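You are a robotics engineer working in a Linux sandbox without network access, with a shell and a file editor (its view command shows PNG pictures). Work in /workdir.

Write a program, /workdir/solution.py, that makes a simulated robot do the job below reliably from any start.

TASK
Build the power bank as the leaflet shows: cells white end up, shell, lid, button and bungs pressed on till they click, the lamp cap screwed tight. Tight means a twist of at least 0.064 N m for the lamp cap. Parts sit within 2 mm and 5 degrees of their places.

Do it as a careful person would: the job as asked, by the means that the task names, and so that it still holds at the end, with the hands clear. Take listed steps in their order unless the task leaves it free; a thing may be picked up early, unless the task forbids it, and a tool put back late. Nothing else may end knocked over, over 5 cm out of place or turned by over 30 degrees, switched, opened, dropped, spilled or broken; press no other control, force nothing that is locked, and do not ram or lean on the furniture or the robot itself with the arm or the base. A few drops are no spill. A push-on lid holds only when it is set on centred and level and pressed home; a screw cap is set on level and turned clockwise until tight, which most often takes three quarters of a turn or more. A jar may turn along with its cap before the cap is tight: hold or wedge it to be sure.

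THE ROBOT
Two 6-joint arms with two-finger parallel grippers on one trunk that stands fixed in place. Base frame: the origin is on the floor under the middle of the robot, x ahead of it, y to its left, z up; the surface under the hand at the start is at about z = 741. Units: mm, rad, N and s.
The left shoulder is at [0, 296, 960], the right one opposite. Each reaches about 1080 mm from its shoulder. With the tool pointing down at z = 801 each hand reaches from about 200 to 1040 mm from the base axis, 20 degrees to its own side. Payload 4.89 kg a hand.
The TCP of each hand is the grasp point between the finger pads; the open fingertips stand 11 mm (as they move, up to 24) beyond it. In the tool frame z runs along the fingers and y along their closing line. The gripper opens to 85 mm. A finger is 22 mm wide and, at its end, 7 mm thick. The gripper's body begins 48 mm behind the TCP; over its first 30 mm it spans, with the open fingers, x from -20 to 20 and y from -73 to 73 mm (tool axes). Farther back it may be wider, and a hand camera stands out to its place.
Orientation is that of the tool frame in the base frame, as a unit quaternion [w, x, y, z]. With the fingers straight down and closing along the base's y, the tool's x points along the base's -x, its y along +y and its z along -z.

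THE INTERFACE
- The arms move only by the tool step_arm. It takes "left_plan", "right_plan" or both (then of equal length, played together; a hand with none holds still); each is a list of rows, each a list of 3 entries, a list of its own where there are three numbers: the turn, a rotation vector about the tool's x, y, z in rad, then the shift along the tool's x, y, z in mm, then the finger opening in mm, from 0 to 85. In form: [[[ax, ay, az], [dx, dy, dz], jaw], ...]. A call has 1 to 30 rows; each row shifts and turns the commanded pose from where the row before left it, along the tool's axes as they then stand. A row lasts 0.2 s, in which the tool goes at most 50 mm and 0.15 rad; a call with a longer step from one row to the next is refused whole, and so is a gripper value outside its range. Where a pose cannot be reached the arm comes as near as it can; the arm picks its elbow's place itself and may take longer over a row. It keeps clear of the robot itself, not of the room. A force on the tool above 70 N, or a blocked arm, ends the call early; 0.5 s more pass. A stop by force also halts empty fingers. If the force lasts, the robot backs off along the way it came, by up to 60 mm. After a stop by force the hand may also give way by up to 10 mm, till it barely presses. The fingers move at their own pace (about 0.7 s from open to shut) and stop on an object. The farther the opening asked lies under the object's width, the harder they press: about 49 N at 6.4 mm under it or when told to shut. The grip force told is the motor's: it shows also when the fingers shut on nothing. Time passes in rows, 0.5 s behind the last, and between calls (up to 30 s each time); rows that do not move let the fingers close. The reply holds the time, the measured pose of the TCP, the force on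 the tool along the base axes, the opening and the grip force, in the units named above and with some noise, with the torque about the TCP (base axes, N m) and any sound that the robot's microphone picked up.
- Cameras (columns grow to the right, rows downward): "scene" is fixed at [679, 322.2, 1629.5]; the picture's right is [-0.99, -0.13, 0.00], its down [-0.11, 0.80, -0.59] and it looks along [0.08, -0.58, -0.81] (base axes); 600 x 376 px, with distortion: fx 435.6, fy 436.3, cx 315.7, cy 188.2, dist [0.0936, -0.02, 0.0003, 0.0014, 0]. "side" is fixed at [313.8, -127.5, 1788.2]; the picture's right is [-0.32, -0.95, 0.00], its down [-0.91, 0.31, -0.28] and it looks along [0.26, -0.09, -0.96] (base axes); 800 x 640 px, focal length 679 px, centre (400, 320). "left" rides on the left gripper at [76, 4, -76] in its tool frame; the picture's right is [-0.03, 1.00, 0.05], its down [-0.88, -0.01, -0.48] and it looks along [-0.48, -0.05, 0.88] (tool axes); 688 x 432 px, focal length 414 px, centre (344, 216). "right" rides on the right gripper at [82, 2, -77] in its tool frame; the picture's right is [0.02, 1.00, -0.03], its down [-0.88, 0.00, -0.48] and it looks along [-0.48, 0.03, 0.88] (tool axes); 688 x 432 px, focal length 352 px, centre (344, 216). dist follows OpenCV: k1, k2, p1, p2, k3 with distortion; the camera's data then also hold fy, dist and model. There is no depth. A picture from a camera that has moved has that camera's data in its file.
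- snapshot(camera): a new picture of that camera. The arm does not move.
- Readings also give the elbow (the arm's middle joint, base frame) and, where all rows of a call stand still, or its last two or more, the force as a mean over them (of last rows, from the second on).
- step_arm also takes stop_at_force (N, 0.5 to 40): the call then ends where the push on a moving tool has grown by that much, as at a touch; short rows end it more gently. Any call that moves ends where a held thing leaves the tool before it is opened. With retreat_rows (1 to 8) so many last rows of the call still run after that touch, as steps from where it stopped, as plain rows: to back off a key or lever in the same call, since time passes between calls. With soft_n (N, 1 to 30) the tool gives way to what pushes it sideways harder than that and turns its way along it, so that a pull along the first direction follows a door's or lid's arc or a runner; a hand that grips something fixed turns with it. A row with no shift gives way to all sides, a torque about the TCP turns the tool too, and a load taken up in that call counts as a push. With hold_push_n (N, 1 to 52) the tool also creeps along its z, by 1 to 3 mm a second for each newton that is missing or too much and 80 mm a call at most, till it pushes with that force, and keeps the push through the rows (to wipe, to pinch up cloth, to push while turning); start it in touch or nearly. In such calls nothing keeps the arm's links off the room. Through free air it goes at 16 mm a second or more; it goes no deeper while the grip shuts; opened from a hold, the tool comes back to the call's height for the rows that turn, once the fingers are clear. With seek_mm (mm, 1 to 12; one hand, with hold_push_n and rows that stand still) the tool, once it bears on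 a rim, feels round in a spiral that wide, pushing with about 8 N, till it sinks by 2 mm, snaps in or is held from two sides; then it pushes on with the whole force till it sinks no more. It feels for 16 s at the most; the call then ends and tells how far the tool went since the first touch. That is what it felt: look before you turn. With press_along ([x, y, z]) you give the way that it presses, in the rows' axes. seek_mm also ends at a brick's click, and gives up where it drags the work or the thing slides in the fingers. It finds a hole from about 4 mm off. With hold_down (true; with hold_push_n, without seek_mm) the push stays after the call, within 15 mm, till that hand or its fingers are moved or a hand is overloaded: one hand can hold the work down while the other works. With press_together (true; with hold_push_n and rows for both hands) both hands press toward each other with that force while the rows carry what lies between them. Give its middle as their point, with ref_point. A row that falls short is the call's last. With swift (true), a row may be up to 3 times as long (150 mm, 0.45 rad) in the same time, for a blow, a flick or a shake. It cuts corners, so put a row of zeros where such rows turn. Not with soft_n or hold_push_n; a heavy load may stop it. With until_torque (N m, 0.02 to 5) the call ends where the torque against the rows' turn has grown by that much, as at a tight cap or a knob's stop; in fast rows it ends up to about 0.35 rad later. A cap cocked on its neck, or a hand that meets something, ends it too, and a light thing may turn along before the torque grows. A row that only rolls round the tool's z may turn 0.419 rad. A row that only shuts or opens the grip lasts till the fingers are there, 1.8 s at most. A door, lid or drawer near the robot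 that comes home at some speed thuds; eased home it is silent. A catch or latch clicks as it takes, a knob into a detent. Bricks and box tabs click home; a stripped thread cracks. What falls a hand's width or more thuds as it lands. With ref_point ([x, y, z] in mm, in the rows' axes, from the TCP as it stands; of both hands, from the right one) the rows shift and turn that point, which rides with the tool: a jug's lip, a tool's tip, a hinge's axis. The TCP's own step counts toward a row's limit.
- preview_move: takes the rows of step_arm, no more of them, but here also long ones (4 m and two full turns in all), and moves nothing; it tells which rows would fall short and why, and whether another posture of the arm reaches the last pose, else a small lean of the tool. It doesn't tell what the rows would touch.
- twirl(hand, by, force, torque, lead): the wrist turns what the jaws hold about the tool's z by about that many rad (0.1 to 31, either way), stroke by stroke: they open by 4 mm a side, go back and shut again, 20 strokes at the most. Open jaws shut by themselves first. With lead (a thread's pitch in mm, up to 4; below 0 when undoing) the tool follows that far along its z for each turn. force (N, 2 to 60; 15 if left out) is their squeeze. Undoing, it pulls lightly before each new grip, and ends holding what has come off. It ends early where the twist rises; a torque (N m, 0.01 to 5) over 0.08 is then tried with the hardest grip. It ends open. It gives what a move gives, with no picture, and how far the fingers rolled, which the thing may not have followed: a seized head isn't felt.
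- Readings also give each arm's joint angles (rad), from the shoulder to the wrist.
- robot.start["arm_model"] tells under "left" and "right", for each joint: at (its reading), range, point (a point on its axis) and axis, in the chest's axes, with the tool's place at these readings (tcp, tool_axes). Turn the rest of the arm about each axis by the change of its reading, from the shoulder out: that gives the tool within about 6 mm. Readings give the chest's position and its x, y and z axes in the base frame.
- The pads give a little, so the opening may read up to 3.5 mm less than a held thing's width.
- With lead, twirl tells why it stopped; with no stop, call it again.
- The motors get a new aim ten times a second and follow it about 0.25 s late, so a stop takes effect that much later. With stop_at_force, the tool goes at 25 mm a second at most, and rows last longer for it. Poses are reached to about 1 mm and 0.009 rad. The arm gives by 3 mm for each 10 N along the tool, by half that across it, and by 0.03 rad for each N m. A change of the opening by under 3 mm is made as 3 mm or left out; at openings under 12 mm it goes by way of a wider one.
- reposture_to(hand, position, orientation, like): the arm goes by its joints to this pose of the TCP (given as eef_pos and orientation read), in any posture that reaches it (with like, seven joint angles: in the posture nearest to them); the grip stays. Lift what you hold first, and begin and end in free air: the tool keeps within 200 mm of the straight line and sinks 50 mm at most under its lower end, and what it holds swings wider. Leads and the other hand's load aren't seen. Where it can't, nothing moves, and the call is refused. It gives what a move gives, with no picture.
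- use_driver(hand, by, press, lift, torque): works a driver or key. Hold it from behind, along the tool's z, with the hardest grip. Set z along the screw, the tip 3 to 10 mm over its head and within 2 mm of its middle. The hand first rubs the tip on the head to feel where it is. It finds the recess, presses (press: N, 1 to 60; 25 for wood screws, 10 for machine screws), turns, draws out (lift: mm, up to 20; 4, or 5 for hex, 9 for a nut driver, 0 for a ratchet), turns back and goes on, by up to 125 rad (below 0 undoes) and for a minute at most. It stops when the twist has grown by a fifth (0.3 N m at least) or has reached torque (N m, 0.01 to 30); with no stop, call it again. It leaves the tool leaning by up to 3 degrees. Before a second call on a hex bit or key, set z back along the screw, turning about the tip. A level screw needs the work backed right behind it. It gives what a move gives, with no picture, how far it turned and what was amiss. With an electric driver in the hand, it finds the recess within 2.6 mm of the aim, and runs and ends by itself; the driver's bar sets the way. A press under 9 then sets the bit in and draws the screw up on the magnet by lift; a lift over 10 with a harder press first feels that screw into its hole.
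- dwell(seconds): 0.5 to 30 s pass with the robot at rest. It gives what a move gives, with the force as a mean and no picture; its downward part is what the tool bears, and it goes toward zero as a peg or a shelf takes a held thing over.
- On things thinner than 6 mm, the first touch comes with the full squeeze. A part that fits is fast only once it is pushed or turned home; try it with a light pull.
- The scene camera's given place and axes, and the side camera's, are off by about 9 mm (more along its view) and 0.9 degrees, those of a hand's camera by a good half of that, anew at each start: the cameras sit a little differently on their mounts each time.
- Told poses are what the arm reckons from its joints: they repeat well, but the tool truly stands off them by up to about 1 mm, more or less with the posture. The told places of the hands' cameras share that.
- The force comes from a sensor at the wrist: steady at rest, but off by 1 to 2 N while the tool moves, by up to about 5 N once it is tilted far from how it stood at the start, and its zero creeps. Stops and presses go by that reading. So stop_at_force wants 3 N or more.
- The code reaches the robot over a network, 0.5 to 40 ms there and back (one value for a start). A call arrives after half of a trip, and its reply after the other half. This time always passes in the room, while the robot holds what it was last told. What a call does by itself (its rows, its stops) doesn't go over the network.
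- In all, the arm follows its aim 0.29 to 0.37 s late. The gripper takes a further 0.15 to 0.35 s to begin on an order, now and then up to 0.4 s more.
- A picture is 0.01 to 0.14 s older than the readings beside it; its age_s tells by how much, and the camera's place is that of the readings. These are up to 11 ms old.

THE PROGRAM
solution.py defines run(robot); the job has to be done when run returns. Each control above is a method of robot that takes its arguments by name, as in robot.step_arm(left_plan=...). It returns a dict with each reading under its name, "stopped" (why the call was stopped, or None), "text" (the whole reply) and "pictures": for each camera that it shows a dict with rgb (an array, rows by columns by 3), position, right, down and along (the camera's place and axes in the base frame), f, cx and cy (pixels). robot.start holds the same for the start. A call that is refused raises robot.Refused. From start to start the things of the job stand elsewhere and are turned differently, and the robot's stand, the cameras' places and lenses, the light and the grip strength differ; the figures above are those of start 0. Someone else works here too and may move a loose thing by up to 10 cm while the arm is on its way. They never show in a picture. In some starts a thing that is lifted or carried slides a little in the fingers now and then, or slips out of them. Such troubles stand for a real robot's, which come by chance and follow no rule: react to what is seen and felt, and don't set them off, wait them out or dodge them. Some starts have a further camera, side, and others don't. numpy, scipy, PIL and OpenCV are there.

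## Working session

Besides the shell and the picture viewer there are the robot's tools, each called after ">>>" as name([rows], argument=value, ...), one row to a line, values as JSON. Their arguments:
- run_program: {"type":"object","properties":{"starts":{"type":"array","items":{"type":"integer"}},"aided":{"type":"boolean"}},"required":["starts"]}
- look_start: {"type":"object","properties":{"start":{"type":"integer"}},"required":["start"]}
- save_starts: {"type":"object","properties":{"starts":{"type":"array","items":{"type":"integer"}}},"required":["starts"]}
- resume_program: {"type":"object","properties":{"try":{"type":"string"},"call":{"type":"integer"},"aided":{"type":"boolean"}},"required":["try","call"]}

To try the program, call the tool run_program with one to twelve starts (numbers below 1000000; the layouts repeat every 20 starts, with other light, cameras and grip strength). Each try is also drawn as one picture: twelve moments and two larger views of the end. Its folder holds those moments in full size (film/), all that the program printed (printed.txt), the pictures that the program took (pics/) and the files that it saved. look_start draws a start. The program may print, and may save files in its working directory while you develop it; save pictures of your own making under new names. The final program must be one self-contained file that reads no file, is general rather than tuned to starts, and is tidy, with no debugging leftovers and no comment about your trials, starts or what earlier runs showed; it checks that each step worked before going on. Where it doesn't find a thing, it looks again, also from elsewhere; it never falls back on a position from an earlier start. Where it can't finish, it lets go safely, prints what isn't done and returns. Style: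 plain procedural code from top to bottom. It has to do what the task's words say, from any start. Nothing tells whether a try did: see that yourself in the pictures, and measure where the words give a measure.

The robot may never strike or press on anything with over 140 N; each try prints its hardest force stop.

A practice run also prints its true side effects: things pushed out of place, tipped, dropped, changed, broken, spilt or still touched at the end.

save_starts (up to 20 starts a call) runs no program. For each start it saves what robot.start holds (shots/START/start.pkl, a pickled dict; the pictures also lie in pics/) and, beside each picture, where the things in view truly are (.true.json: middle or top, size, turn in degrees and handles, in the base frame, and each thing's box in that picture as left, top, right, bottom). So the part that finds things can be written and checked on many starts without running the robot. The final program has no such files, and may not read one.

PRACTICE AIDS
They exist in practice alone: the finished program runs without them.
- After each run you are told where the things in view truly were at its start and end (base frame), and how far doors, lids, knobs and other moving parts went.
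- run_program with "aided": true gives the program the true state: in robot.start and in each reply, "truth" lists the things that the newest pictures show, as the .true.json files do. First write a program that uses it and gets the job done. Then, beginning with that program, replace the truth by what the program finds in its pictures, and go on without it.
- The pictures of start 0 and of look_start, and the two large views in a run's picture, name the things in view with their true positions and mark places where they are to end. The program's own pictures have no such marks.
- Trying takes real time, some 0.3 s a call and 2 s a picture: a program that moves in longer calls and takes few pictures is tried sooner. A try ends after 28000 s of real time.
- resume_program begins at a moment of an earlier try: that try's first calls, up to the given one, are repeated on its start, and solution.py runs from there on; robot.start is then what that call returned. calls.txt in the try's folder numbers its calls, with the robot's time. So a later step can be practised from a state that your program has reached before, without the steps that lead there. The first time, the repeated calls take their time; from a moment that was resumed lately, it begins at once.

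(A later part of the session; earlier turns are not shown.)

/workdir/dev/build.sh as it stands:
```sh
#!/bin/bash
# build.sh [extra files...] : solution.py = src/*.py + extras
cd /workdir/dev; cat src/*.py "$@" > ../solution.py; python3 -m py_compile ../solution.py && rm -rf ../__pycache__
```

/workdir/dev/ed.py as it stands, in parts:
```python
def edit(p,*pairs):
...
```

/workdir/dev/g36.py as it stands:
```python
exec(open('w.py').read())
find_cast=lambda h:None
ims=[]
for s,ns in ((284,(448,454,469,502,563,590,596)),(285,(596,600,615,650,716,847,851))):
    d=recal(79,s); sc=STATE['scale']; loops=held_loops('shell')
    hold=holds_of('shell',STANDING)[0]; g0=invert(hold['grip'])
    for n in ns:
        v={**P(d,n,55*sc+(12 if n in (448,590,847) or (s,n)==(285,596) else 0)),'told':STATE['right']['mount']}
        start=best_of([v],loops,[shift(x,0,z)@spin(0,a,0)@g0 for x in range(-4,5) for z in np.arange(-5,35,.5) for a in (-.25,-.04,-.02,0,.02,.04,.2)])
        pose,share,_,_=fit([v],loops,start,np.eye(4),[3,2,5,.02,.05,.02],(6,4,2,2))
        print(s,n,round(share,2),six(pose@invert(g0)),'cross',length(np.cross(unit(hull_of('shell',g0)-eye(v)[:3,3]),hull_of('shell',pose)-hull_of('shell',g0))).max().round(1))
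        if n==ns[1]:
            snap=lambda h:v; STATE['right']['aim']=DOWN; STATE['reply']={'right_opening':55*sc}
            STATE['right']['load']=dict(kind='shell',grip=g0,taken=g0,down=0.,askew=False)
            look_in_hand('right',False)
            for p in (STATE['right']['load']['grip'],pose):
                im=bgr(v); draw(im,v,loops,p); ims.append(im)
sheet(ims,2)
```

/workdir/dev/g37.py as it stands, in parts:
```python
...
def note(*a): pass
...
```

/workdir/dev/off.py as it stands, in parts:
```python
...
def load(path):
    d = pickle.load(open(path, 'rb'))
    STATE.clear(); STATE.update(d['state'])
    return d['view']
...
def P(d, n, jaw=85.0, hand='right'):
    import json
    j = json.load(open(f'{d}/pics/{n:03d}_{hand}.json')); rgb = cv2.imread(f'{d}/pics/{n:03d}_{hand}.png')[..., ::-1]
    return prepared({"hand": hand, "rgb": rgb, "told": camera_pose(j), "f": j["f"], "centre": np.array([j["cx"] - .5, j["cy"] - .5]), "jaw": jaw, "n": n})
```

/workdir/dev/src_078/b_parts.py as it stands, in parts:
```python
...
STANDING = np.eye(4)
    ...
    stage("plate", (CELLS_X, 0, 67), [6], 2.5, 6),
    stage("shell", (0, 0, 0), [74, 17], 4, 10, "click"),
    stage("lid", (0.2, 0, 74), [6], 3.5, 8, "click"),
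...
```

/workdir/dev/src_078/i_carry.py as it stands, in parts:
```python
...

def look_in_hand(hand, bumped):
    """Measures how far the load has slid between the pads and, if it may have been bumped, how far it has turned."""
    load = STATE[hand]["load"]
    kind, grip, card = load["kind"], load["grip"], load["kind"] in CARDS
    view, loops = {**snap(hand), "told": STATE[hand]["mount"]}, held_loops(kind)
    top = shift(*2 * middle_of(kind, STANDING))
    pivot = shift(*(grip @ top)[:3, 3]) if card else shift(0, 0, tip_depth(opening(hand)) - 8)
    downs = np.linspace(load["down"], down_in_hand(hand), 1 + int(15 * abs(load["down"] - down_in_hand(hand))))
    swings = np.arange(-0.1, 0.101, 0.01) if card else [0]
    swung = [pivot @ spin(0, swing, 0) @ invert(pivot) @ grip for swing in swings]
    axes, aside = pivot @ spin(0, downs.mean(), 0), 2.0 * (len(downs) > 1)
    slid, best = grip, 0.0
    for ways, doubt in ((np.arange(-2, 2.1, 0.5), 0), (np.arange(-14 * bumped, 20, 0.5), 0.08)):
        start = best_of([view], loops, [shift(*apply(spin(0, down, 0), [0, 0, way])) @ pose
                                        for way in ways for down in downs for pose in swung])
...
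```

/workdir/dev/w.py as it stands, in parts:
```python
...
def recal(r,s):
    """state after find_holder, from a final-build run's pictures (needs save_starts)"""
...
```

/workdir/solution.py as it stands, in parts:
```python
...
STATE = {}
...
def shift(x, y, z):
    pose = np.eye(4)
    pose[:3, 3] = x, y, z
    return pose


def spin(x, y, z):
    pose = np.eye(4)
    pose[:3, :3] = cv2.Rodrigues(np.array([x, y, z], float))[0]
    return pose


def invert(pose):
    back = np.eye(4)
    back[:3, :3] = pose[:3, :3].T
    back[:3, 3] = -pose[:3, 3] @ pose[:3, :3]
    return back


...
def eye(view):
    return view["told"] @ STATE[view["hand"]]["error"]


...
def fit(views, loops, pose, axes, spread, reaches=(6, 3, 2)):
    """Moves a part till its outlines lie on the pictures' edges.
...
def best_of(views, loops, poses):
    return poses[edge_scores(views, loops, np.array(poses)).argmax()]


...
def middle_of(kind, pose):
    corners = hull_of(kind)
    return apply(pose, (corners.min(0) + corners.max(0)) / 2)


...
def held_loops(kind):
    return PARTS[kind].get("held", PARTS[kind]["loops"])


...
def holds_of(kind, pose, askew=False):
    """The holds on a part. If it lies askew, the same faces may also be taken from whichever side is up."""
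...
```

```bash
cd /workdir/dev && python3 g36.py && time python3 g37.py
```

```text
284 448 0.78 [-2.4 -0.7  1.7 -0.2 11.8  0. ] cross 21.6
284 454 0.68 [-1.5 -0.3 13.3 -0.1 10.4  0.3] cross 27.5
  in hand 0.0 0.51 [ 0.  0. -0.  0.] 
284 469 0.8 [-1.4 -0.  12.8 -0.1 10.1 -0. ] cross 26.6
284 502 0.74 [-1.6 -0.1 13.  -0.1 10.5  0. ] cross 27.4
284 563 0.82 [-1.4 -0.1 12.8 -0.3 10.6  0.1] cross 27.7
284 590 0.33 [ 1.9 -0.7  0.8  0.1 10.9  0.2] cross 22.6
284 596 0.76 [-3.4 -0.2  2.1 -0.5 10.9  0.2] cross 19.7
285 596 0.67 [-1.2 -0.4  0.3  1.   1.4 -0.3] cross 2.7
285 600 0.75 [-1.  -0.3  0.1  1.2  1.4  0.3] cross 3.0
  in hand 0.65 0.59 [ 0.  -0.8  6.3  0. ] SLID
285 615 0.72 [-0.8 -0.1  7.   1.1  1.2  0. ] cross 7.5
285 650 0.76 [-0.8 -0.3  7.   0.6  1.2  0.2] cross 7.4
285 716 0.78 [-0.9 -0.2  7.2  0.   1.4 -0.1] cross 7.5
285 847 0.78 [-1.8  0.1 -0.1  0.7  1.3 -0.3] cross 2.4
285 851 0.76 [-1.9 -0.4  0.5  0.7  1.5  0.2] cross 2.5
72 old rms 3.7423839510870223 new rms 1.539728093561011 med 1.2488443711388797 -0.5183279326979573 share [0.49 0.66 0.79]
('044_start123', 459, 0) [0.  2.3 1.  0.7 0. ]
('047_start162', 484, 0) [0.1 0.  3.  0.7 0. ]
('047_start162', 496, 0) [3.2 0.  4.4 0.8 1. ]
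('047_start162', 548, 0) [3.8 0.  7.2 0.7 1. ]
('047_start165', 516, 0) [-1.3 12.   3.1  0.7  0. ]
('060_start215', 581, 0.25) [-1.   0.  -3.4  0.9  0. ]
('060_start222', 483, 0) [2.3 3.5 4.1 0.8 0. ]
('060_start224', 536, -0.2) [6.1 6.2 8.6 0.7 1. ]
('067_start241', 708, 0) [-1.   6.9  0.6  0.8  0. ]
('067_start243', 1206, 0) [ 3.6 10.6  6.3  0.6  1. ]
('067_start244', 762, 0) [ 4.5 29.9  4.9  1.   0. ]
real	0m5.815s
user	0m10.737s
sys	0m0.361s
```

View /workdir/dev/v.png

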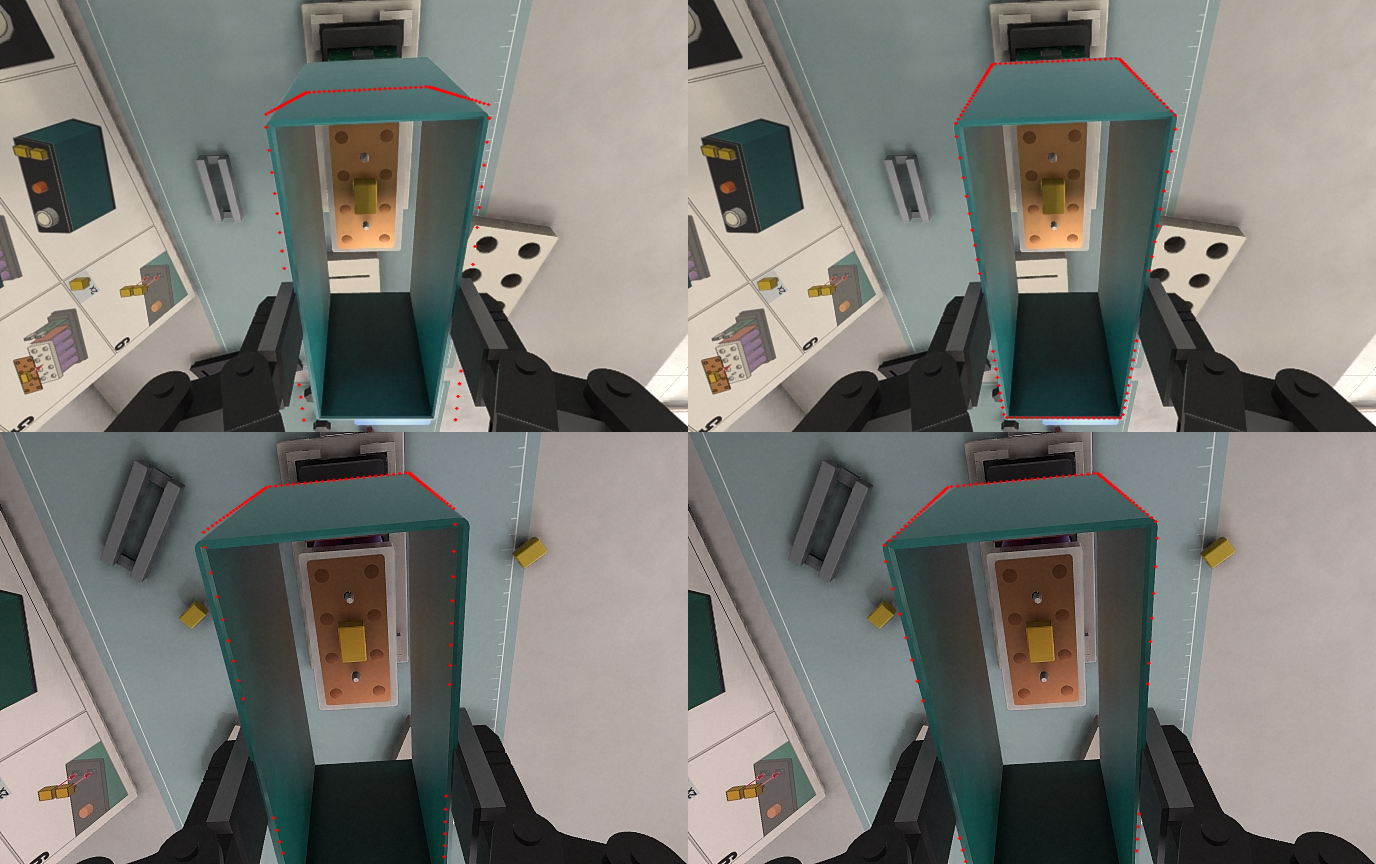

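```bash
cd /workdir && sed -n '446,475p' runs/079_start284/calls.txt | cut -c1-200; python3 - <<'E'
import json,glob,os
for s,ns in ((284,(448,454,469,502,563,590,596)),(285,(596,600,615,650,716,847,851))):
    for n in ns:
        j=json.load(open(f'/workdir/runs/079_start{s}/pics/{n:03d}_right.json')); print(s,n,j['position'])
E
awk '$1>=470 && $1<=640' runs/047_start162/notes.txt | cut -c1-150; cd dev; python3 - <<'E'
import glob
for d in sorted(glob.glob('/workdir/runs/0[4-7]*')):
    try: ls=open(d+'/notes.txt').read().split('\n')
    except: continue
    kind=None; out=[]
    for l in ls:
        w=l.split()
        if len(w)>2 and w[2] in('left','right') and 'cost' in l:
            kind=w[1]
            if kind=='shell': out.append('|')
        if kind=='shell' and len(w)>4 and w[1]=='down': out.append(w[4])
    if sum(o!='|' for o in out)>out.count('|'): print(d[-12:],*out)
E
```

```text
446 757.5 s step_arm
447 758.9 s step_arm
448 759.8 s step_arm
449 760.7 s step_arm
450 761.6 s step_arm
451 765.6 s step_arm
452 767.1 s step_arm
453 767.1 s snapshot
454 768.0 s step_arm
455 768.9 s step_arm
456 769.8 s step_arm
457 770.7 s step_arm
458 774.8 s step_arm
459 776.2 s step_arm
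460 777.1 s step_arm
461 778.0 s step_arm
462 778.9 s step_arm
463 782.9 s step_arm
464 784.4 s step_arm
465 785.3 s step_arm
466 786.1 s step_arm
467 787.0 s step_arm
468 787.9 s step_arm
469 788.8 s step_arm
470 789.6 s step_arm
471 790.5 s step_arm
472 791.4 s step_arm
473 795.3 s step_arm
474 796.8 s step_arm
475 797.6 s step_arm
284 448 [809.2, -368.0, 874.4]
284 454 [683.1, -272.6, 997.9]
284 469 [683.1, -271.0, 922.7]
284 502 [683.7, -278.3, 915.0]
284 563 [806.9, -362.7, 925.3]
284 590 [808.0, -364.5, 875.7]
284 596 [683.0, -274.8, 1000.7]
285 596 [558.3, -50.9, 881.6]
285 600 [773.7, -88.0, 996.9]
285 615 [774.6, -86.6, 914.0]
285 650 [776.0, -85.0, 917.1]
285 716 [560.5, -49.6, 925.8]
285 847 [562.2, -50.6, 881.6]
285 851 [773.8, -89.7, 996.6]
480 last look 0.51
481 grip -0.07 [0.4, 0.0, 0.4]
484 in hand 0.45 0.43 [-0.  -1.  -3.3  0. ] SLID
493 down 0 0 4.24 None
496 in hand 0.49 0.4 [ 0.  -0.3 -0.4  0. ] 
507 down 0 0 4.34 None
518 down 0 1 15.19 None
523 down 0 -1 4.44 None
535 down 1 0 4.34 None
545 down -1 0 4.13 None
548 in hand 0.59 0.6 [ 0.  -1.5 -3.  -0. ] SLID
552 down 0 0 18.15 None
563 down 1 1 18.15 None
568 down -1 -1 7.41 None
577 down 1 -1 6.17 snap
577 in 6.17
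583 SEEN shell 0.67 [-0.4  0.7 -0.1  0.   0.   0.2]
587 lid right 0 0 cost 4.91 share 0.96 [1.1 1.  0.7 0.  0.  0.1] z 0.01
598 last look 0.87
599 grip -0.07 [0.1, -0.2, 1.3]
602 in hand 0.53 0.61 [-0.   0.6  0.1 -0. ] 
606 down 0 0 1.18 None
607 press 14 [0.3, -1.8, 12.7] [-0.3  0.  -1.5] ['snap']
608 press 3 [-0.1, -0.8, 3.3] [0.1 0.1 0.1] ['snap']
608 in -0.26
614 SEEN lid 0.79 [0.2 0.5 0.  0.  0.  0.4]
616 free 4 [-0.    0.35]
620 button right -0.45 0 cost 4.63 share 1.0 [ 0.  -1.   0.4  0.   0.   0. ] z 0.45
630 last look 1.0
631 grip -0.34 [1.3, 0.0, 0.9]
634 in hand 0.95 0.95 [ 0.   0.4  0.2 -0. ] 
047_start162 | -1.33 | -0.43 | 4.24 4.34 15.19 4.44 4.34 4.13 18.15 18.15 7.41 6.17
047_start164 | 11.9 11.9 11.9 0.86
049_start187 | 11.82 10.09 11.61 0.38
053_start209 | 11.48 11.38 11.78 0.73
060_start219 | 4.61 | 6.03 11.04 10.94 10.84 10.8 10.99 12.12 12.17 12.08 12.17 12.08 12.17 12.27 12.08 12.17 | 1.1
060_start222 | 4.53 | -0.65 | 4.49 1.14
```

```bash
cd /workdir/dev && python3 - <<'E'
from ed import edit
edit('i_carry.py','''def look_in_hand(hand, bumped):
''','''def shell_slide(view, grip):
    """How far the shell has slid down. Its slant is fitted too, or its inner rim would pass for its outline."""
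    loops = held_loops("shell")
    start = best_of([view], loops, [spin(0, swing, 0) @ grip @ shift(x, 0, -way) for x in range(-3, 4)
                                    for way in np.arange(-2, 20, 0.5) for swing in np.arange(-0.04, 0.041, 0.02)])
    pose, share, _, _ = fit([view], loops, start, np.eye(4), [3, 2, 5, 0.02, 0.05, 0.02], (6, 4, 2, 2))
    slide = (invert(pose) - invert(grip))[2, 3]
    note("shell slide", slide, share)
    return slide if slide > 2 and share > 0.4 else 0


def look_in_hand(hand, bumped):
''','''    top = shift(*2 * middle_of(kind, STANDING))
    pivot = ''','''    if kind == "shell" and not (load["hold"]["fetch"] or load["askew"]):
        load["grip"] = load["taken"] @ shift(0, 0, -shell_slide(view, load["taken"]))
        return
    top = shift(*2 * middle_of(kind, STANDING))
    pivot = ''')
edit('b_parts.py','[74, 17], 4, 10','[74, 17], 5, 10')
E
cat > g40.py <<'E'
exec(open('w.py').read())
find_cast=lambda h:None
for s,k,ns in ((284,1,(454,469,502,563,596)),(285,0,(600,615,650,716,851))):
    d=recal(79,s); sc=STATE['scale']
    hold=holds_of('shell',STANDING)[k]; g0=invert(hold['grip'])
    for n in ns:
        v={**P(d,n,55*sc),'told':STATE['right']['mount']}
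        print(s,n,round(shell_slide(v,g0),1))
E
python3 g40.py && python3 final.py && cp ../solution.py sol_083.py
```

```text
  shell slide 10.92 0.67
284 454 10.9
  shell slide 10.6 0.8
284 469 10.6
  shell slide 10.69 0.77
284 502 10.7
  shell slide 10.52 0.82
284 563 10.5
  shell slide -0.37 0.76
284 596 0
  shell slide 0.07 0.76
285 600 0
  shell slide 7.01 0.73
285 615 7.0
  shell slide 7.02 0.76
285 650 7.0
  shell slide 7.16 0.78
285 716 7.2
  shell slide 0.55 0.77
285 851 0
unused top: {'run'}
2134 lines
```

```bash
cd /workdir/dev && ./build.sh hook.py
```

```text
(no output)
```

>>> run_program(starts=[284,285,296,297,298,299,300,301], aided=true)

```text
start 284: the program ran to its end; ended at 1652 s after 874 calls; force stops 0; side effects: none; picture: runs/083_start284/film.png
truly, at the start (base frame, mm): purple cell middle [702.0, 195.0, 765.0], turned 48.0 degrees; purple cell middle [816.0, 46.0, 765.0], turned 61.0 degrees; purple cell middle [553.0, 37.0, 769.0], turned 29.0 degrees; purple cell middle [748.0, 103.0, 765.0], turned -115.0 degrees; purple cell middle [543.0, -3.0, 769.0], turned 179.0 degrees; purple cell middle [584.0, -14.0, 769.0], turned -139.0 degrees; purple cell middle [585.0, -203.0, 765.0], turned 175.0 degrees; purple cell middle [748.0, -178.0, 765.0], turned -99.0 degrees; fibre divider middle [710.0, 27.0, 768.0], turned -90.0 degrees; charging board middle [710.0, -18.0, 773.0], turned -90.0 degrees; cell spacer middle [539.0, -275.0, 740.0], turned -4.0 degrees; contact plate middle [820.0, -119.0, 747.0], turned 80.0 degrees; case shell middle [800.0, -463.0, 773.0], turned -97.0 degrees; case lid middle [860.0, 145.0, 740.0], turned 17.0 degrees; lamp cap middle [632.0, -356.0, 740.0], turned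 -64.0 degrees; button cap middle [578.0, -551.0, 737.0], turned -121.0 degrees
truly, at the end (base frame, mm): purple cell middle [696.0, -198.0, 777.0], turned -16.0 degrees; purple cell middle [674.0, -121.0, 777.0], turned 11.0 degrees; purple cell middle [672.0, -146.0, 777.0], turned -59.0 degrees; purple cell middle [700.0, -122.0, 777.0], turned 146.0 degrees; purple cell middle [699.0, -147.0, 777.0], turned 143.0 degrees; purple cell middle [697.0, -174.0, 777.0], turned 121.0 degrees; purple cell middle [670.0, -197.0, 777.0], turned -27.0 degrees; fibre divider middle [682.0, -214.0, 776.0], turned -93.0 degrees; charging board middle [681.0, -237.0, 781.0], turned -93.0 degrees; cell spacer middle [685.0, -160.0, 810.0], turned 87.0 degrees; contact plate middle [685.0, -160.0, 818.0], turned 87.0 degrees; case shell middle [684.0, -177.0, 785.0], turned 87.0 degrees; case lid middle [684.0, -177.0, 829.0], turned -92.0 degrees; lamp cap middle [686.0, -135.0, 840.0], turned -29.0 degrees; button cap middle [684.0, -183.0, 837.0], turned 168.0 degrees; port bung middle [694.0, -235.0, 834.0], turned -92.0 degrees
the spacer is no longer between the fingers
the plate slipped out of the fingers
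the plate slipped out of the fingers
the button slipped out of the fingers
the button slipped out of the fingers
the power bank is built

start 285: the program ran to its end; ended at 1424 s after 773 calls; force stops 0; side effects: none; picture: runs/083_start285/film.png
truly, at the start (base frame, mm): purple cell middle [714.0, 306.0, 762.0], turned -166.0 degrees; purple cell middle [688.0, 238.0, 765.0], turned -35.0 degrees; purple cell middle [557.0, 201.0, 762.0], turned -11.0 degrees; purple cell middle [684.0, 201.0, 765.0], turned 165.0 degrees; purple cell middle [642.0, 167.0, 765.0], turned 19.0 degrees; purple cell middle [681.0, 164.0, 765.0], turned 92.0 degrees; purple cell middle [638.0, 130.0, 765.0], turned -78.0 degrees; purple cell middle [616.0, 25.0, 762.0], turned 175.0 degrees; fibre divider middle [821.0, 196.0, 764.0], turned -109.0 degrees; charging board middle [808.0, 158.0, 769.0], turned -109.0 degrees; cell spacer middle [887.0, 381.0, 739.0], turned -166.0 degrees; contact plate middle [905.0, -2.0, 746.0], turned -92.0 degrees; case shell middle [938.0, -204.0, 757.0], turned 136.0 degrees; case lid middle [836.0, -290.0, 739.0], turned -84.0 degrees; lamp cap middle [702.0, -201.0, 738.0], turned -85.0 degrees; button cap middle [1014.0, -312.0, 736.0], turned -40.0 degrees
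truly, at the end (base frame, mm): purple cell middle [774.0, -26.0, 773.0], turned -78.0 degrees; purple cell middle [750.0, -31.0, 773.0], turned 24.0 degrees; purple cell middle [758.0, 42.0, 773.0], turned -42.0 degrees; purple cell middle [739.0, 13.0, 773.0], turned -136.0 degrees; purple cell middle [745.0, -9.0, 773.0], turned 78.0 degrees; purple cell middle [763.0, 20.0, 773.0], turned 30.0 degrees; purple cell middle [768.0, -3.0, 773.0], turned -139.0 degrees; purple cell middle [734.0, 37.0, 773.0], turned 174.0 degrees; fibre divider middle [767.0, -47.0, 771.0], turned 104.0 degrees; charging board middle [770.0, -59.0, 776.0], turned 104.0 degrees; cell spacer middle [754.0, 5.0, 803.0], turned -76.0 degrees; contact plate middle [754.0, 5.0, 810.0], turned 104.0 degrees; case shell middle [758.0, -11.0, 780.0], turned 104.0 degrees; case lid middle [758.0, -11.0, 820.0], turned -77.0 degrees; lamp cap middle [749.0, 28.0, 830.0], turned -36.0 degrees; button cap middle [759.0, -15.0, 828.0], turned -154.0 degrees
the spacer is no longer between the fingers
the power bank is built

start 296: the program ran to its end; ended at 1258 s after 731 calls; force stops 0; side effects: none; picture: runs/083_start296/film.png
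truly, at the start (base frame, mm): purple cell middle [585.0, 81.0, 768.0], turned 88.0 degrees; purple cell middle [669.0, 216.0, 772.0], turned -74.0 degrees; purple cell middle [634.0, 171.0, 772.0], turned -2.0 degrees; purple cell middle [675.0, 177.0, 772.0], turned 59.0 degrees; purple cell middle [640.0, 131.0, 772.0], turned 46.0 degrees; purple cell middle [682.0, 138.0, 772.0], turned -15.0 degrees; purple cell middle [647.0, 92.0, 772.0], turned 138.0 degrees; purple cell middle [913.0, -143.0, 768.0], turned -81.0 degrees; fibre divider middle [857.0, 87.0, 771.0], turned -74.0 degrees; charging board middle [868.0, 46.0, 776.0], turned -74.0 degrees; cell spacer middle [848.0, -54.0, 755.0], turned 106.0 degrees; contact plate middle [836.0, 179.0, 741.0], turned -101.0 degrees; case shell middle [989.0, -366.0, 763.0], turned 158.0 degrees; case lid middle [828.0, -261.0, 745.0], turned -78.0 degrees; lamp cap middle [650.0, -180.0, 744.0], turned 119.0 degrees; button cap middle [923.0, -277.0, 741.0], turned 89.0 degrees
truly, at the end (base frame, mm): purple cell middle [745.0, -12.0, 780.0], turned 81.0 degrees; purple cell middle [749.0, -37.0, 780.0], turned -20.0 degrees; purple cell middle [778.0, -57.0, 780.0], turned -83.0 degrees; purple cell middle [774.0, -33.0, 780.0], turned -22.0 degrees; purple cell middle [756.0, -86.0, 780.0], turned 100.0 degrees; purple cell middle [752.0, -61.0, 780.0], turned 53.0 degrees; purple cell middle [782.0, -82.0, 780.0], turned 72.0 degrees; purple cell middle [771.0, -8.0, 780.0], turned -87.0 degrees; fibre divider middle [772.0, -101.0, 779.0], turned -81.0 degrees; charging board middle [774.0, -117.0, 784.0], turned -81.0 degrees; cell spacer middle [763.0, -47.0, 812.0], turned 99.0 degrees; contact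 plate middle [763.0, -47.0, 819.0], turned 99.0 degrees; case shell middle [766.0, -64.0, 788.0], turned 99.0 degrees; case lid middle [766.0, -64.0, 830.0], turned -81.0 degrees; lamp cap middle [759.0, -23.0, 841.0], turned 85.0 degrees; button cap middle [767.0, -69.0, 838.0], turned 110.0 degrees
the power bank is built

start 297: the program ran to its end; ended at 1382 s after 793 calls; force stops 0; side effects: none; picture: runs/083_start297/film.png
truly, at the start (base frame, mm): purple cell middle [513.0, 94.0, 769.0], turned -7.0 degrees; purple cell middle [736.0, -2.0, 769.0], turned 97.0 degrees; purple cell middle [569.0, 60.0, 769.0], turned 109.0 degrees; purple cell middle [665.0, -16.0, 773.0], turned -121.0 degrees; purple cell middle [615.0, -36.0, 773.0], turned 65.0 degrees; purple cell middle [651.0, -51.0, 773.0], turned 82.0 degrees; purple cell middle [457.0, -216.0, 769.0], turned -94.0 degrees; purple cell middle [489.0, -258.0, 769.0], turned 70.0 degrees; fibre divider middle [775.0, -146.0, 771.0], turned -82.0 degrees; charging board middle [780.0, -186.0, 776.0], turned -82.0 degrees; cell spacer middle [744.0, -298.0, 757.0], turned 89.0 degrees; contact plate middle [842.0, -24.0, 743.0], turned -12.0 degrees; case shell middle [830.0, -594.0, 764.0], turned -55.0 degrees; case lid middle [694.0, -494.0, 747.0], turned -83.0 degrees; lamp cap middle [498.0, -344.0, 746.0], turned -63.0 degrees; button cap middle [558.0, -347.0, 743.0], turned -117.0 degrees
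truly, at the end (base frame, mm): purple cell middle [647.0, -278.0, 780.0], turned -90.0 degrees; purple cell middle [623.0, -274.0, 780.0], turned 159.0 degrees; purple cell middle [635.0, -205.0, 780.0], turned 84.0 degrees; purple cell middle [654.0, -233.0, 780.0], turned 154.0 degrees; purple cell middle [650.0, -255.0, 780.0], turned -21.0 degrees; purple cell middle [627.0, -251.0, 780.0], turned 147.0 degrees; purple cell middle [631.0, -228.0, 780.0], turned -29.0 degrees; purple cell middle [658.0, -209.0, 780.0], turned 60.0 degrees; fibre divider middle [632.0, -293.0, 779.0], turned -100.0 degrees; charging board middle [628.0, -311.0, 784.0], turned 80.0 degrees; cell spacer middle [641.0, -242.0, 810.0], turned 80.0 degrees; contact plate middle [640.0, -241.0, 817.0], turned 80.0 degrees; case shell middle [638.0, -258.0, 787.0], turned 80.0 degrees; case lid middle [638.0, -258.0, 827.0], turned -100.0 degrees; lamp cap middle [644.0, -219.0, 837.0], turned -93.0 degrees; button cap middle [637.0, -262.0, 835.0], turned -112.0 degrees
the plate slipped out of the fingers
the power bank is built

start 298: the program ran to its end; ended at 984 s after 556 calls; force stops 0; side effects: none; picture: runs/083_start298/film.png
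truly, at the start (base frame, mm): purple cell middle [530.0, -33.0, 781.0], turned 159.0 degrees; purple cell middle [770.0, 16.0, 785.0], turned 106.0 degrees; purple cell middle [723.0, -20.0, 785.0], turned 151.0 degrees; purple cell middle [765.0, -25.0, 785.0], turned -73.0 degrees; purple cell middle [718.0, -60.0, 785.0], turned 73.0 degrees; purple cell middle [761.0, -65.0, 785.0], turned -126.0 degrees; purple cell middle [714.0, -101.0, 785.0], turned -93.0 degrees; purple cell middle [653.0, -107.0, 781.0], turned -78.0 degrees; fibre divider middle [840.0, -96.0, 784.0], turned -99.0 degrees; charging board middle [833.0, -140.0, 789.0], turned -99.0 degrees; cell spacer middle [824.0, -295.0, 767.0], turned 85.0 degrees; contact plate middle [854.0, -20.0, 753.0], turned -34.0 degrees; case shell middle [790.0, -625.0, 776.0], turned 70.0 degrees; case lid middle [796.0, -454.0, 757.0], turned -103.0 degrees; lamp cap middle [901.0, -527.0, 756.0], turned -81.0 degrees; button cap middle [468.0, -359.0, 753.0], turned -71.0 degrees
truly, at the end (base frame, mm): purple cell middle [752.0, -217.0, 793.0], turned 118.0 degrees; purple cell middle [720.0, -237.0, 793.0], turned 158.0 degrees; purple cell middle [747.0, -242.0, 793.0], turned 86.0 degrees; purple cell middle [715.0, -262.0, 793.0], turned -23.0 degrees; purple cell middle [711.0, -287.0, 793.0], turned 123.0 degrees; purple cell middle [742.0, -267.0, 793.0], turned 162.0 degrees; purple cell middle [737.0, -292.0, 793.0], turned -163.0 degrees; purple cell middle [725.0, -211.0, 793.0], turned -89.0 degrees; fibre divider middle [721.0, -307.0, 792.0], turned -101.0 degrees; charging board middle [717.0, -323.0, 797.0], turned -101.0 degrees; cell spacer middle [731.0, -252.0, 827.0],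 turned 79.0 degrees; contact plate middle [731.0, -252.0, 834.0], turned 79.0 degrees; case shell middle [542.0, -135.0, 789.0], turned -104.0 degrees; case lid middle [796.0, -454.0, 757.0], turned -103.0 degrees; lamp cap middle [901.0, -527.0, 756.0], turned -81.0 degrees; button cap middle [468.0, -359.0, 753.0], turned -71.0 degrees
the shell slipped out of the fingers
no loose shell is to be seen
not fitted: shell, lid, button, cap, bung, bung

start 299: the program ran to its end; ended at 1214 s after 665 calls; force stops 0; side effects: none; picture: runs/083_start299/film.png
truly, at the start (base frame, mm): purple cell middle [725.0, 8.0, 774.0], turned -38.0 degrees; purple cell middle [613.0, -54.0, 779.0], turned -51.0 degrees; purple cell middle [579.0, -103.0, 779.0], turned 52.0 degrees; purple cell middle [622.0, -95.0, 779.0], turned -143.0 degrees; purple cell middle [587.0, -144.0, 779.0], turned 141.0 degrees; purple cell middle [630.0, -136.0, 779.0], turned -133.0 degrees; purple cell middle [533.0, -336.0, 774.0], turned 170.0 degrees; purple cell middle [651.0, -495.0, 774.0], turned 72.0 degrees; fibre divider middle [776.0, -142.0, 777.0], turned -62.0 degrees; charging board middle [798.0, -182.0, 783.0], turned -62.0 degrees; cell spacer middle [933.0, -113.0, 749.0], turned -47.0 degrees; contact plate middle [815.0, -399.0, 755.0], turned 76.0 degrees; case shell middle [815.0, -704.0, 769.0], turned 46.0 degrees; case lid middle [460.0, -411.0, 749.0], turned -138.0 degrees; lamp cap middle [626.0, -288.0, 748.0], turned 83.0 degrees; button cap middle [687.0, -533.0, 746.0], turned -58.0 degrees
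truly, at the end (base frame, mm): purple cell middle [682.0, -297.0, 787.0], turned 10.0 degrees; purple cell middle [708.0, -303.0, 787.0], turned -140.0 degrees; purple cell middle [670.0, -347.0, 787.0], turned 83.0 degrees; purple cell middle [676.0, -322.0, 787.0], turned -111.0 degrees; purple cell middle [696.0, -354.0, 787.0], turned 69.0 degrees; purple cell middle [702.0, -328.0, 787.0], turned 153.0 degrees; purple cell middle [714.0, -277.0, 787.0], turned 159.0 degrees; purple cell middle [688.0, -271.0, 787.0], turned 91.0 degrees; fibre divider middle [679.0, -369.0, 785.0], turned 77.0 degrees; charging board middle [675.0, -386.0, 791.0], turned 77.0 degrees; cell spacer middle [692.0, -313.0, 821.0], turned 77.0 degrees; contact plate middle [692.0, -313.0, 828.0], turned 77.0 degrees; case shell middle [688.0, -331.0, 795.0], turned -103.0 degrees; case lid middle [688.0, -331.0, 839.0], turned -104.0 degrees; lamp cap middle [698.0, -288.0, 851.0], turned -142.0 degrees; button cap middle [687.0, -336.0, 848.0], turned -38.0 degrees
the lid is not where it was seen
the power bank is built

start 300: the program ran to its end; ended at 1295 s after 709 calls; force stops 0; side effects: none; picture: runs/083_start300/film.png
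truly, at the start (base frame, mm): purple cell middle [566.0, 39.0, 771.0], turned -180.0 degrees; purple cell middle [801.0, 46.0, 771.0], turned -39.0 degrees; purple cell middle [592.0, -69.0, 775.0], turned 75.0 degrees; purple cell middle [772.0, -109.0, 771.0], turned 72.0 degrees; purple cell middle [585.0, -105.0, 775.0], turned 30.0 degrees; purple cell middle [623.0, -113.0, 775.0], turned -60.0 degrees; purple cell middle [677.0, -108.0, 771.0], turned 151.0 degrees; purple cell middle [713.0, -169.0, 771.0], turned 116.0 degrees; fibre divider middle [855.0, -117.0, 774.0], turned -82.0 degrees; charging board middle [860.0, -157.0, 779.0], turned -82.0 degrees; cell spacer middle [939.0, 24.0, 749.0], turned -150.0 degrees; contact plate middle [805.0, -255.0, 757.0], turned -111.0 degrees; case shell middle [773.0, -500.0, 767.0], turned -93.0 degrees; case lid middle [671.0, -510.0, 749.0], turned -80.0 degrees; lamp cap middle [674.0, -616.0, 748.0], turned -78.0 degrees; button cap middle [666.0, -659.0, 746.0], turned -118.0 degrees
truly, at the end (base frame, mm): purple cell middle [728.0, -242.0, 783.0], turned 141.0 degrees; purple cell middle [720.0, -287.0, 783.0], turned -123.0 degrees; purple cell middle [693.0, -307.0, 783.0], turned 110.0 degrees; purple cell middle [700.0, -261.0, 783.0], turned 138.0 degrees; purple cell middle [716.0, -310.0, 783.0], turned -39.0 degrees; purple cell middle [724.0, -265.0, 783.0], turned -130.0 degrees; purple cell middle [704.0, -238.0, 783.0], turned 143.0 degrees; purple cell middle [696.0, -284.0, 783.0], turned -178.0 degrees; fibre divider middle [703.0, -323.0, 781.0], turned -99.0 degrees; charging board middle [700.0, -339.0, 786.0], turned -99.0 degrees; cell spacer middle [710.0, -274.0, 813.0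], turned 81.0 degrees; contact plate middle [710.0, -274.0, 819.0], turned -99.0 degrees; case shell middle [708.0, -290.0, 789.0], turned -99.0 degrees; case lid middle [708.0, -290.0, 829.0], turned -99.0 degrees; lamp cap middle [714.0, -252.0, 839.0], turned 2.0 degrees; button cap middle [707.0, -295.0, 837.0], turned -22.0 degrees
the power bank is built

start 301: the program ran to its end; ended at 1362 s after 707 calls; force stops 0; side effects: none; picture: runs/083_start301/film.png
truly, at the start (base frame, mm): purple cell middle [625.0, 54.0, 781.0], turned -103.0 degrees; purple cell middle [854.0, -33.0, 781.0], turned -28.0 degrees; purple cell middle [734.0, -16.0, 785.0], turned -18.0 degrees; purple cell middle [778.0, -26.0, 785.0], turned -121.0 degrees; purple cell middle [724.0, -59.0, 785.0], turned 6.0 degrees; purple cell middle [768.0, -69.0, 785.0], turned -63.0 degrees; purple cell middle [638.0, -153.0, 781.0], turned -92.0 degrees; purple cell middle [710.0, -167.0, 781.0], turned 79.0 degrees; fibre divider middle [892.0, -131.0, 784.0], turned -106.0 degrees; charging board middle [879.0, -176.0, 790.0], turned -106.0 degrees; cell spacer middle [942.0, -21.0, 754.0], turned 114.0 degrees; contact plate middle [842.0, -282.0, 762.0], turned -98.0 degrees; case shell middle [834.0, -431.0, 775.0], turned -88.0 degrees; case lid middle [747.0, -608.0, 755.0], turned 67.0 degrees; lamp cap middle [648.0, -389.0, 754.0], turned 43.0 degrees; button cap middle [503.0, -506.0, 751.0], turned -89.0 degrees
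truly, at the end (base frame, mm): purple cell middle [750.0, -224.0, 794.0], turned -128.0 degrees; purple cell middle [745.0, -252.0, 794.0], turned 37.0 degrees; purple cell middle [735.0, -305.0, 794.0], turned 32.0 degrees; purple cell middle [773.0, -256.0, 794.0], turned 169.0 degrees; purple cell middle [763.0, -309.0, 794.0], turned -64.0 degrees; purple cell middle [740.0, -278.0, 794.0], turned 2.0 degrees; purple cell middle [777.0, -230.0, 794.0], turned -116.0 degrees; purple cell middle [767.0, -283.0, 794.0], turned 9.0 degrees; fibre divider middle [746.0, -324.0, 792.0], turned -100.0 degrees; charging board middle [742.0, -343.0, 798.0], turned -100.0 degrees; cell spacer middle [756.0, -267.0, 829.0], turned 80.0 degrees; contact plate middle [756.0, -267.0, 837.0], turned -100.0 degrees; case shell middle [753.0, -286.0, 802.0], turned -100.0 degrees; case lid middle [753.0, -286.0, 848.0], turned -100.0 degrees; lamp cap middle [761.0, -241.0, 860.0], turned -157.0 degrees; button cap middle [752.0, -291.0, 857.0], turned -50.0 degrees
the power bank is built
```

```bash
cd /workdir/dev && cp sol_078.py ../solution.py; tail -32 ../runs/083_start298/notes.txt | cut -c1-170; grep -h "shell slide" ../runs/083_*/notes.txt; sed -n '507,576p' src/g_find.py
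```

```text
432 sighting shell 0.91 [  46.54 -161.57   24.4 ]
440 examined shell 0.72 0.52 [   4.8 -158.6   26.4] 89.71
440 examined shell 0.45 0.5 [   4.7 -158.6   26.5] 89.79
440 sighting shell 0.73 [  51.18 -164.15   10.  ]
452 sighting shell 0.84 [  46.97 -161.76   30.  ]
452 sighting shell 0.68 [  45.37 -161.35   24.3 ]
452 sighting shell 0.49 [  14.99 -172.38   46.  ]
460 examined shell 0.78 0.61 [   5.2 -158.7   26.3] 89.56
460 examined shell 0.25 0.21 [  -2.1 -165.2   37.7] 84.9
460 sighting shell 0.47 [  48.74 -184.72   10.  ]
460 sighting shell 0.37 [  63.8  -148.03    2.  ]
462 free 96 [0.08 0.09 0.14 0.14]
464 shell right -0.9 5 cost 9.34 share 0.77 [-0.3 -0.3 -1.4 -0.3  0.1  1.2] z 28.46
475 grip -0.15 [-0.4, -0.1, -1.6]
478 in hand 0.74 0.71 [-9.3 -0.   9.1 -0. ] SLID
481 down 0 0 8.11 None
484 in hand 0.94 0.94 [-1.2 -0.2  9.  -0. ] SLID
486 down 0 0 2.76 None
507 sighting shell 0.14 [ -28.72 -215.48   49.  ]
507 sighting shell 0.13 [ -27.57 -186.78   69.  ]
519 sighting shell 0.16 [-157.   -204.16   39.  ]
519 sighting shell 0.07 [ -51.59 -213.25   15.  ]
519 sighting shell 0.05 [ -36.11 -229.18   12.29]
519 sighting shell -0.03 [ -92.36 -201.28    2.  ]
531 sighting shell 0.18 [ -21.11 -208.93   38.  ]
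543 sighting shell 0.2 [ -29.75 -212.29   42.  ]
543 sighting shell 0.02 [-166.11 -203.64   75.  ]
543 sighting shell 0.02 [51.63 -7.52 53.67]
543 sighting shell 0.02 [60.42 -5.72 66.  ]
555 sighting shell 0.14 [ -28.69 -215.52   49.  ]
555 sighting shell 0.13 [ -27.38 -186.87   69.  ]
555 sighting shell 0.13 [ -36.38 -210.63   37.  ]
498 shell slide 0.11 0.76
533 shell slide 0.53 0.74
515 shell slide 1.09 0.7
548 shell slide 6.73 0.81
440 shell slide 0.82 0.84
435 shell slide 0.99 0.76
456 shell slide 7.25 0.9
def look_round(point, turns, tilt, distance, low=False):
    take_turn("right")
    views = [look_at("right", point, heading_to("right", point) + turn, tilt, distance, low=low) for turn in turns]
    return [view for view in views if view]


def examine(kind, pose, merit):
    """How well close pictures all round a sighted part bear it out, from 0 to 2, and its pose in them."""
    point, found = middle_of(kind, pose), []
    views = look_round(point, (2.3, 0.8, -0.8, -2.3), -0.3, 190 + length(np.ptp(hull_of(kind), axis=0)), low=True)
    if kind in CARDS and tilt_of(pose) < 0.01 and refined(kind, views, pose)[1] > 0.7:
        return 2.0, refined(kind, views, pose)[0]       # it stands in a slot, which hides its foot
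    for pose, merit in sightings(kind, views, point)[:9 if kind in SMALL else 1] + [(pose, merit / 2)]:
        pose = right_way_round(kind, views, pose)
        share = refined(kind, views, pose, (2,), askew=True)[1]
        note("examined", kind, merit, share, six(invert(STATE["bench"]) @ pose)[:3], np.degrees(tilt_of(pose)))
        found.append((merit + share - (0.6 if kind in SMALL else 0.3) * foreign(pose), pose))
    return max(found, key=lambda item: item[0] - 0.1 * off_table(kind, item[1]) * (kind in SMALL))


def search(kind):
    """Looks for a part round the place where it was last, then all over the table, and lists it if it is found."""
    last, seen, best, found = STATE["astray"].get(kind), [], 1.0, None
    sure = 1.5 if kind in SMALL else 1.3
    for attempt in range(3):
        if attempt or last is None:
            views = survey()
        else:
            views = look_round(np.r_[middle_of(kind, last)[:2], STATE["table"] + 20], (1.1, 0, -1.1), 0.2, 360)
        take_stock(views)
        if last is None and loose(kind):
            return
        for slot in slots_of(kind):
            if seen_at(kind, views, slot, 0.45) is not None:
                best, found = 2.0, slot
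        finder = port_pairs if kind == "board" else guesses
        standing = [(pose, share) for pose, share in detect(kind, views, finder) if unclaimed(kind, pose)]
        leads = best_apart(kind, sightings(kind, views))[:4] + standing[:3]
        for pose, merit in sorted(leads, key=lambda item: foreign(item[0]) - item[1]):
            middle = middle_of(kind, pose)
            note("sighting", kind, merit, apply(invert(STATE["bench"]), middle))
            if best < sure and merit > 0.3 and all(length(middle - other) > 20 for other in seen):
                seen.append(middle)
                best, found = max((best, found), examine(kind, pose, merit), key=lambda item: item[0])
        if best >= sure:
            break
    STATE["astray"].pop(kind, None)
    if found is None:
        take_stock(views)
    else:
        adopt(kind, found)


def squared(kind, pose):
    """The pose as lying square on a face, and on the table, if it nearly does."""
    middle, axis = shift(*middle_of(kind, pose)), pose[:3, np.abs(pose[2, :3]).argmax()]
    square = middle @ spin(*np.cross(axis, [0, 0, np.sign(axis[2])])) @ invert(middle) @ pose
    if length(hull_of(kind, pose) - hull_of(kind, square)).max() > (4 if kind in CARDS else 2.5):
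        return pose
    lift = (square - resting(kind, spin(*rotation_vector(square)), (0, 0), 0))[2, 3]
    return shift(0, 0, -lift if lift < 2 else 0) @ square


def adopt(kind, pose):
    """Lists a part as it was found."""
    pose = squared(kind, pose)
    askew = tilt_of(pose) > 0.02
    add_loose(kind, pose if askew else upright(pose[:3, 3], yaw_of(pose)), askew=askew)
```

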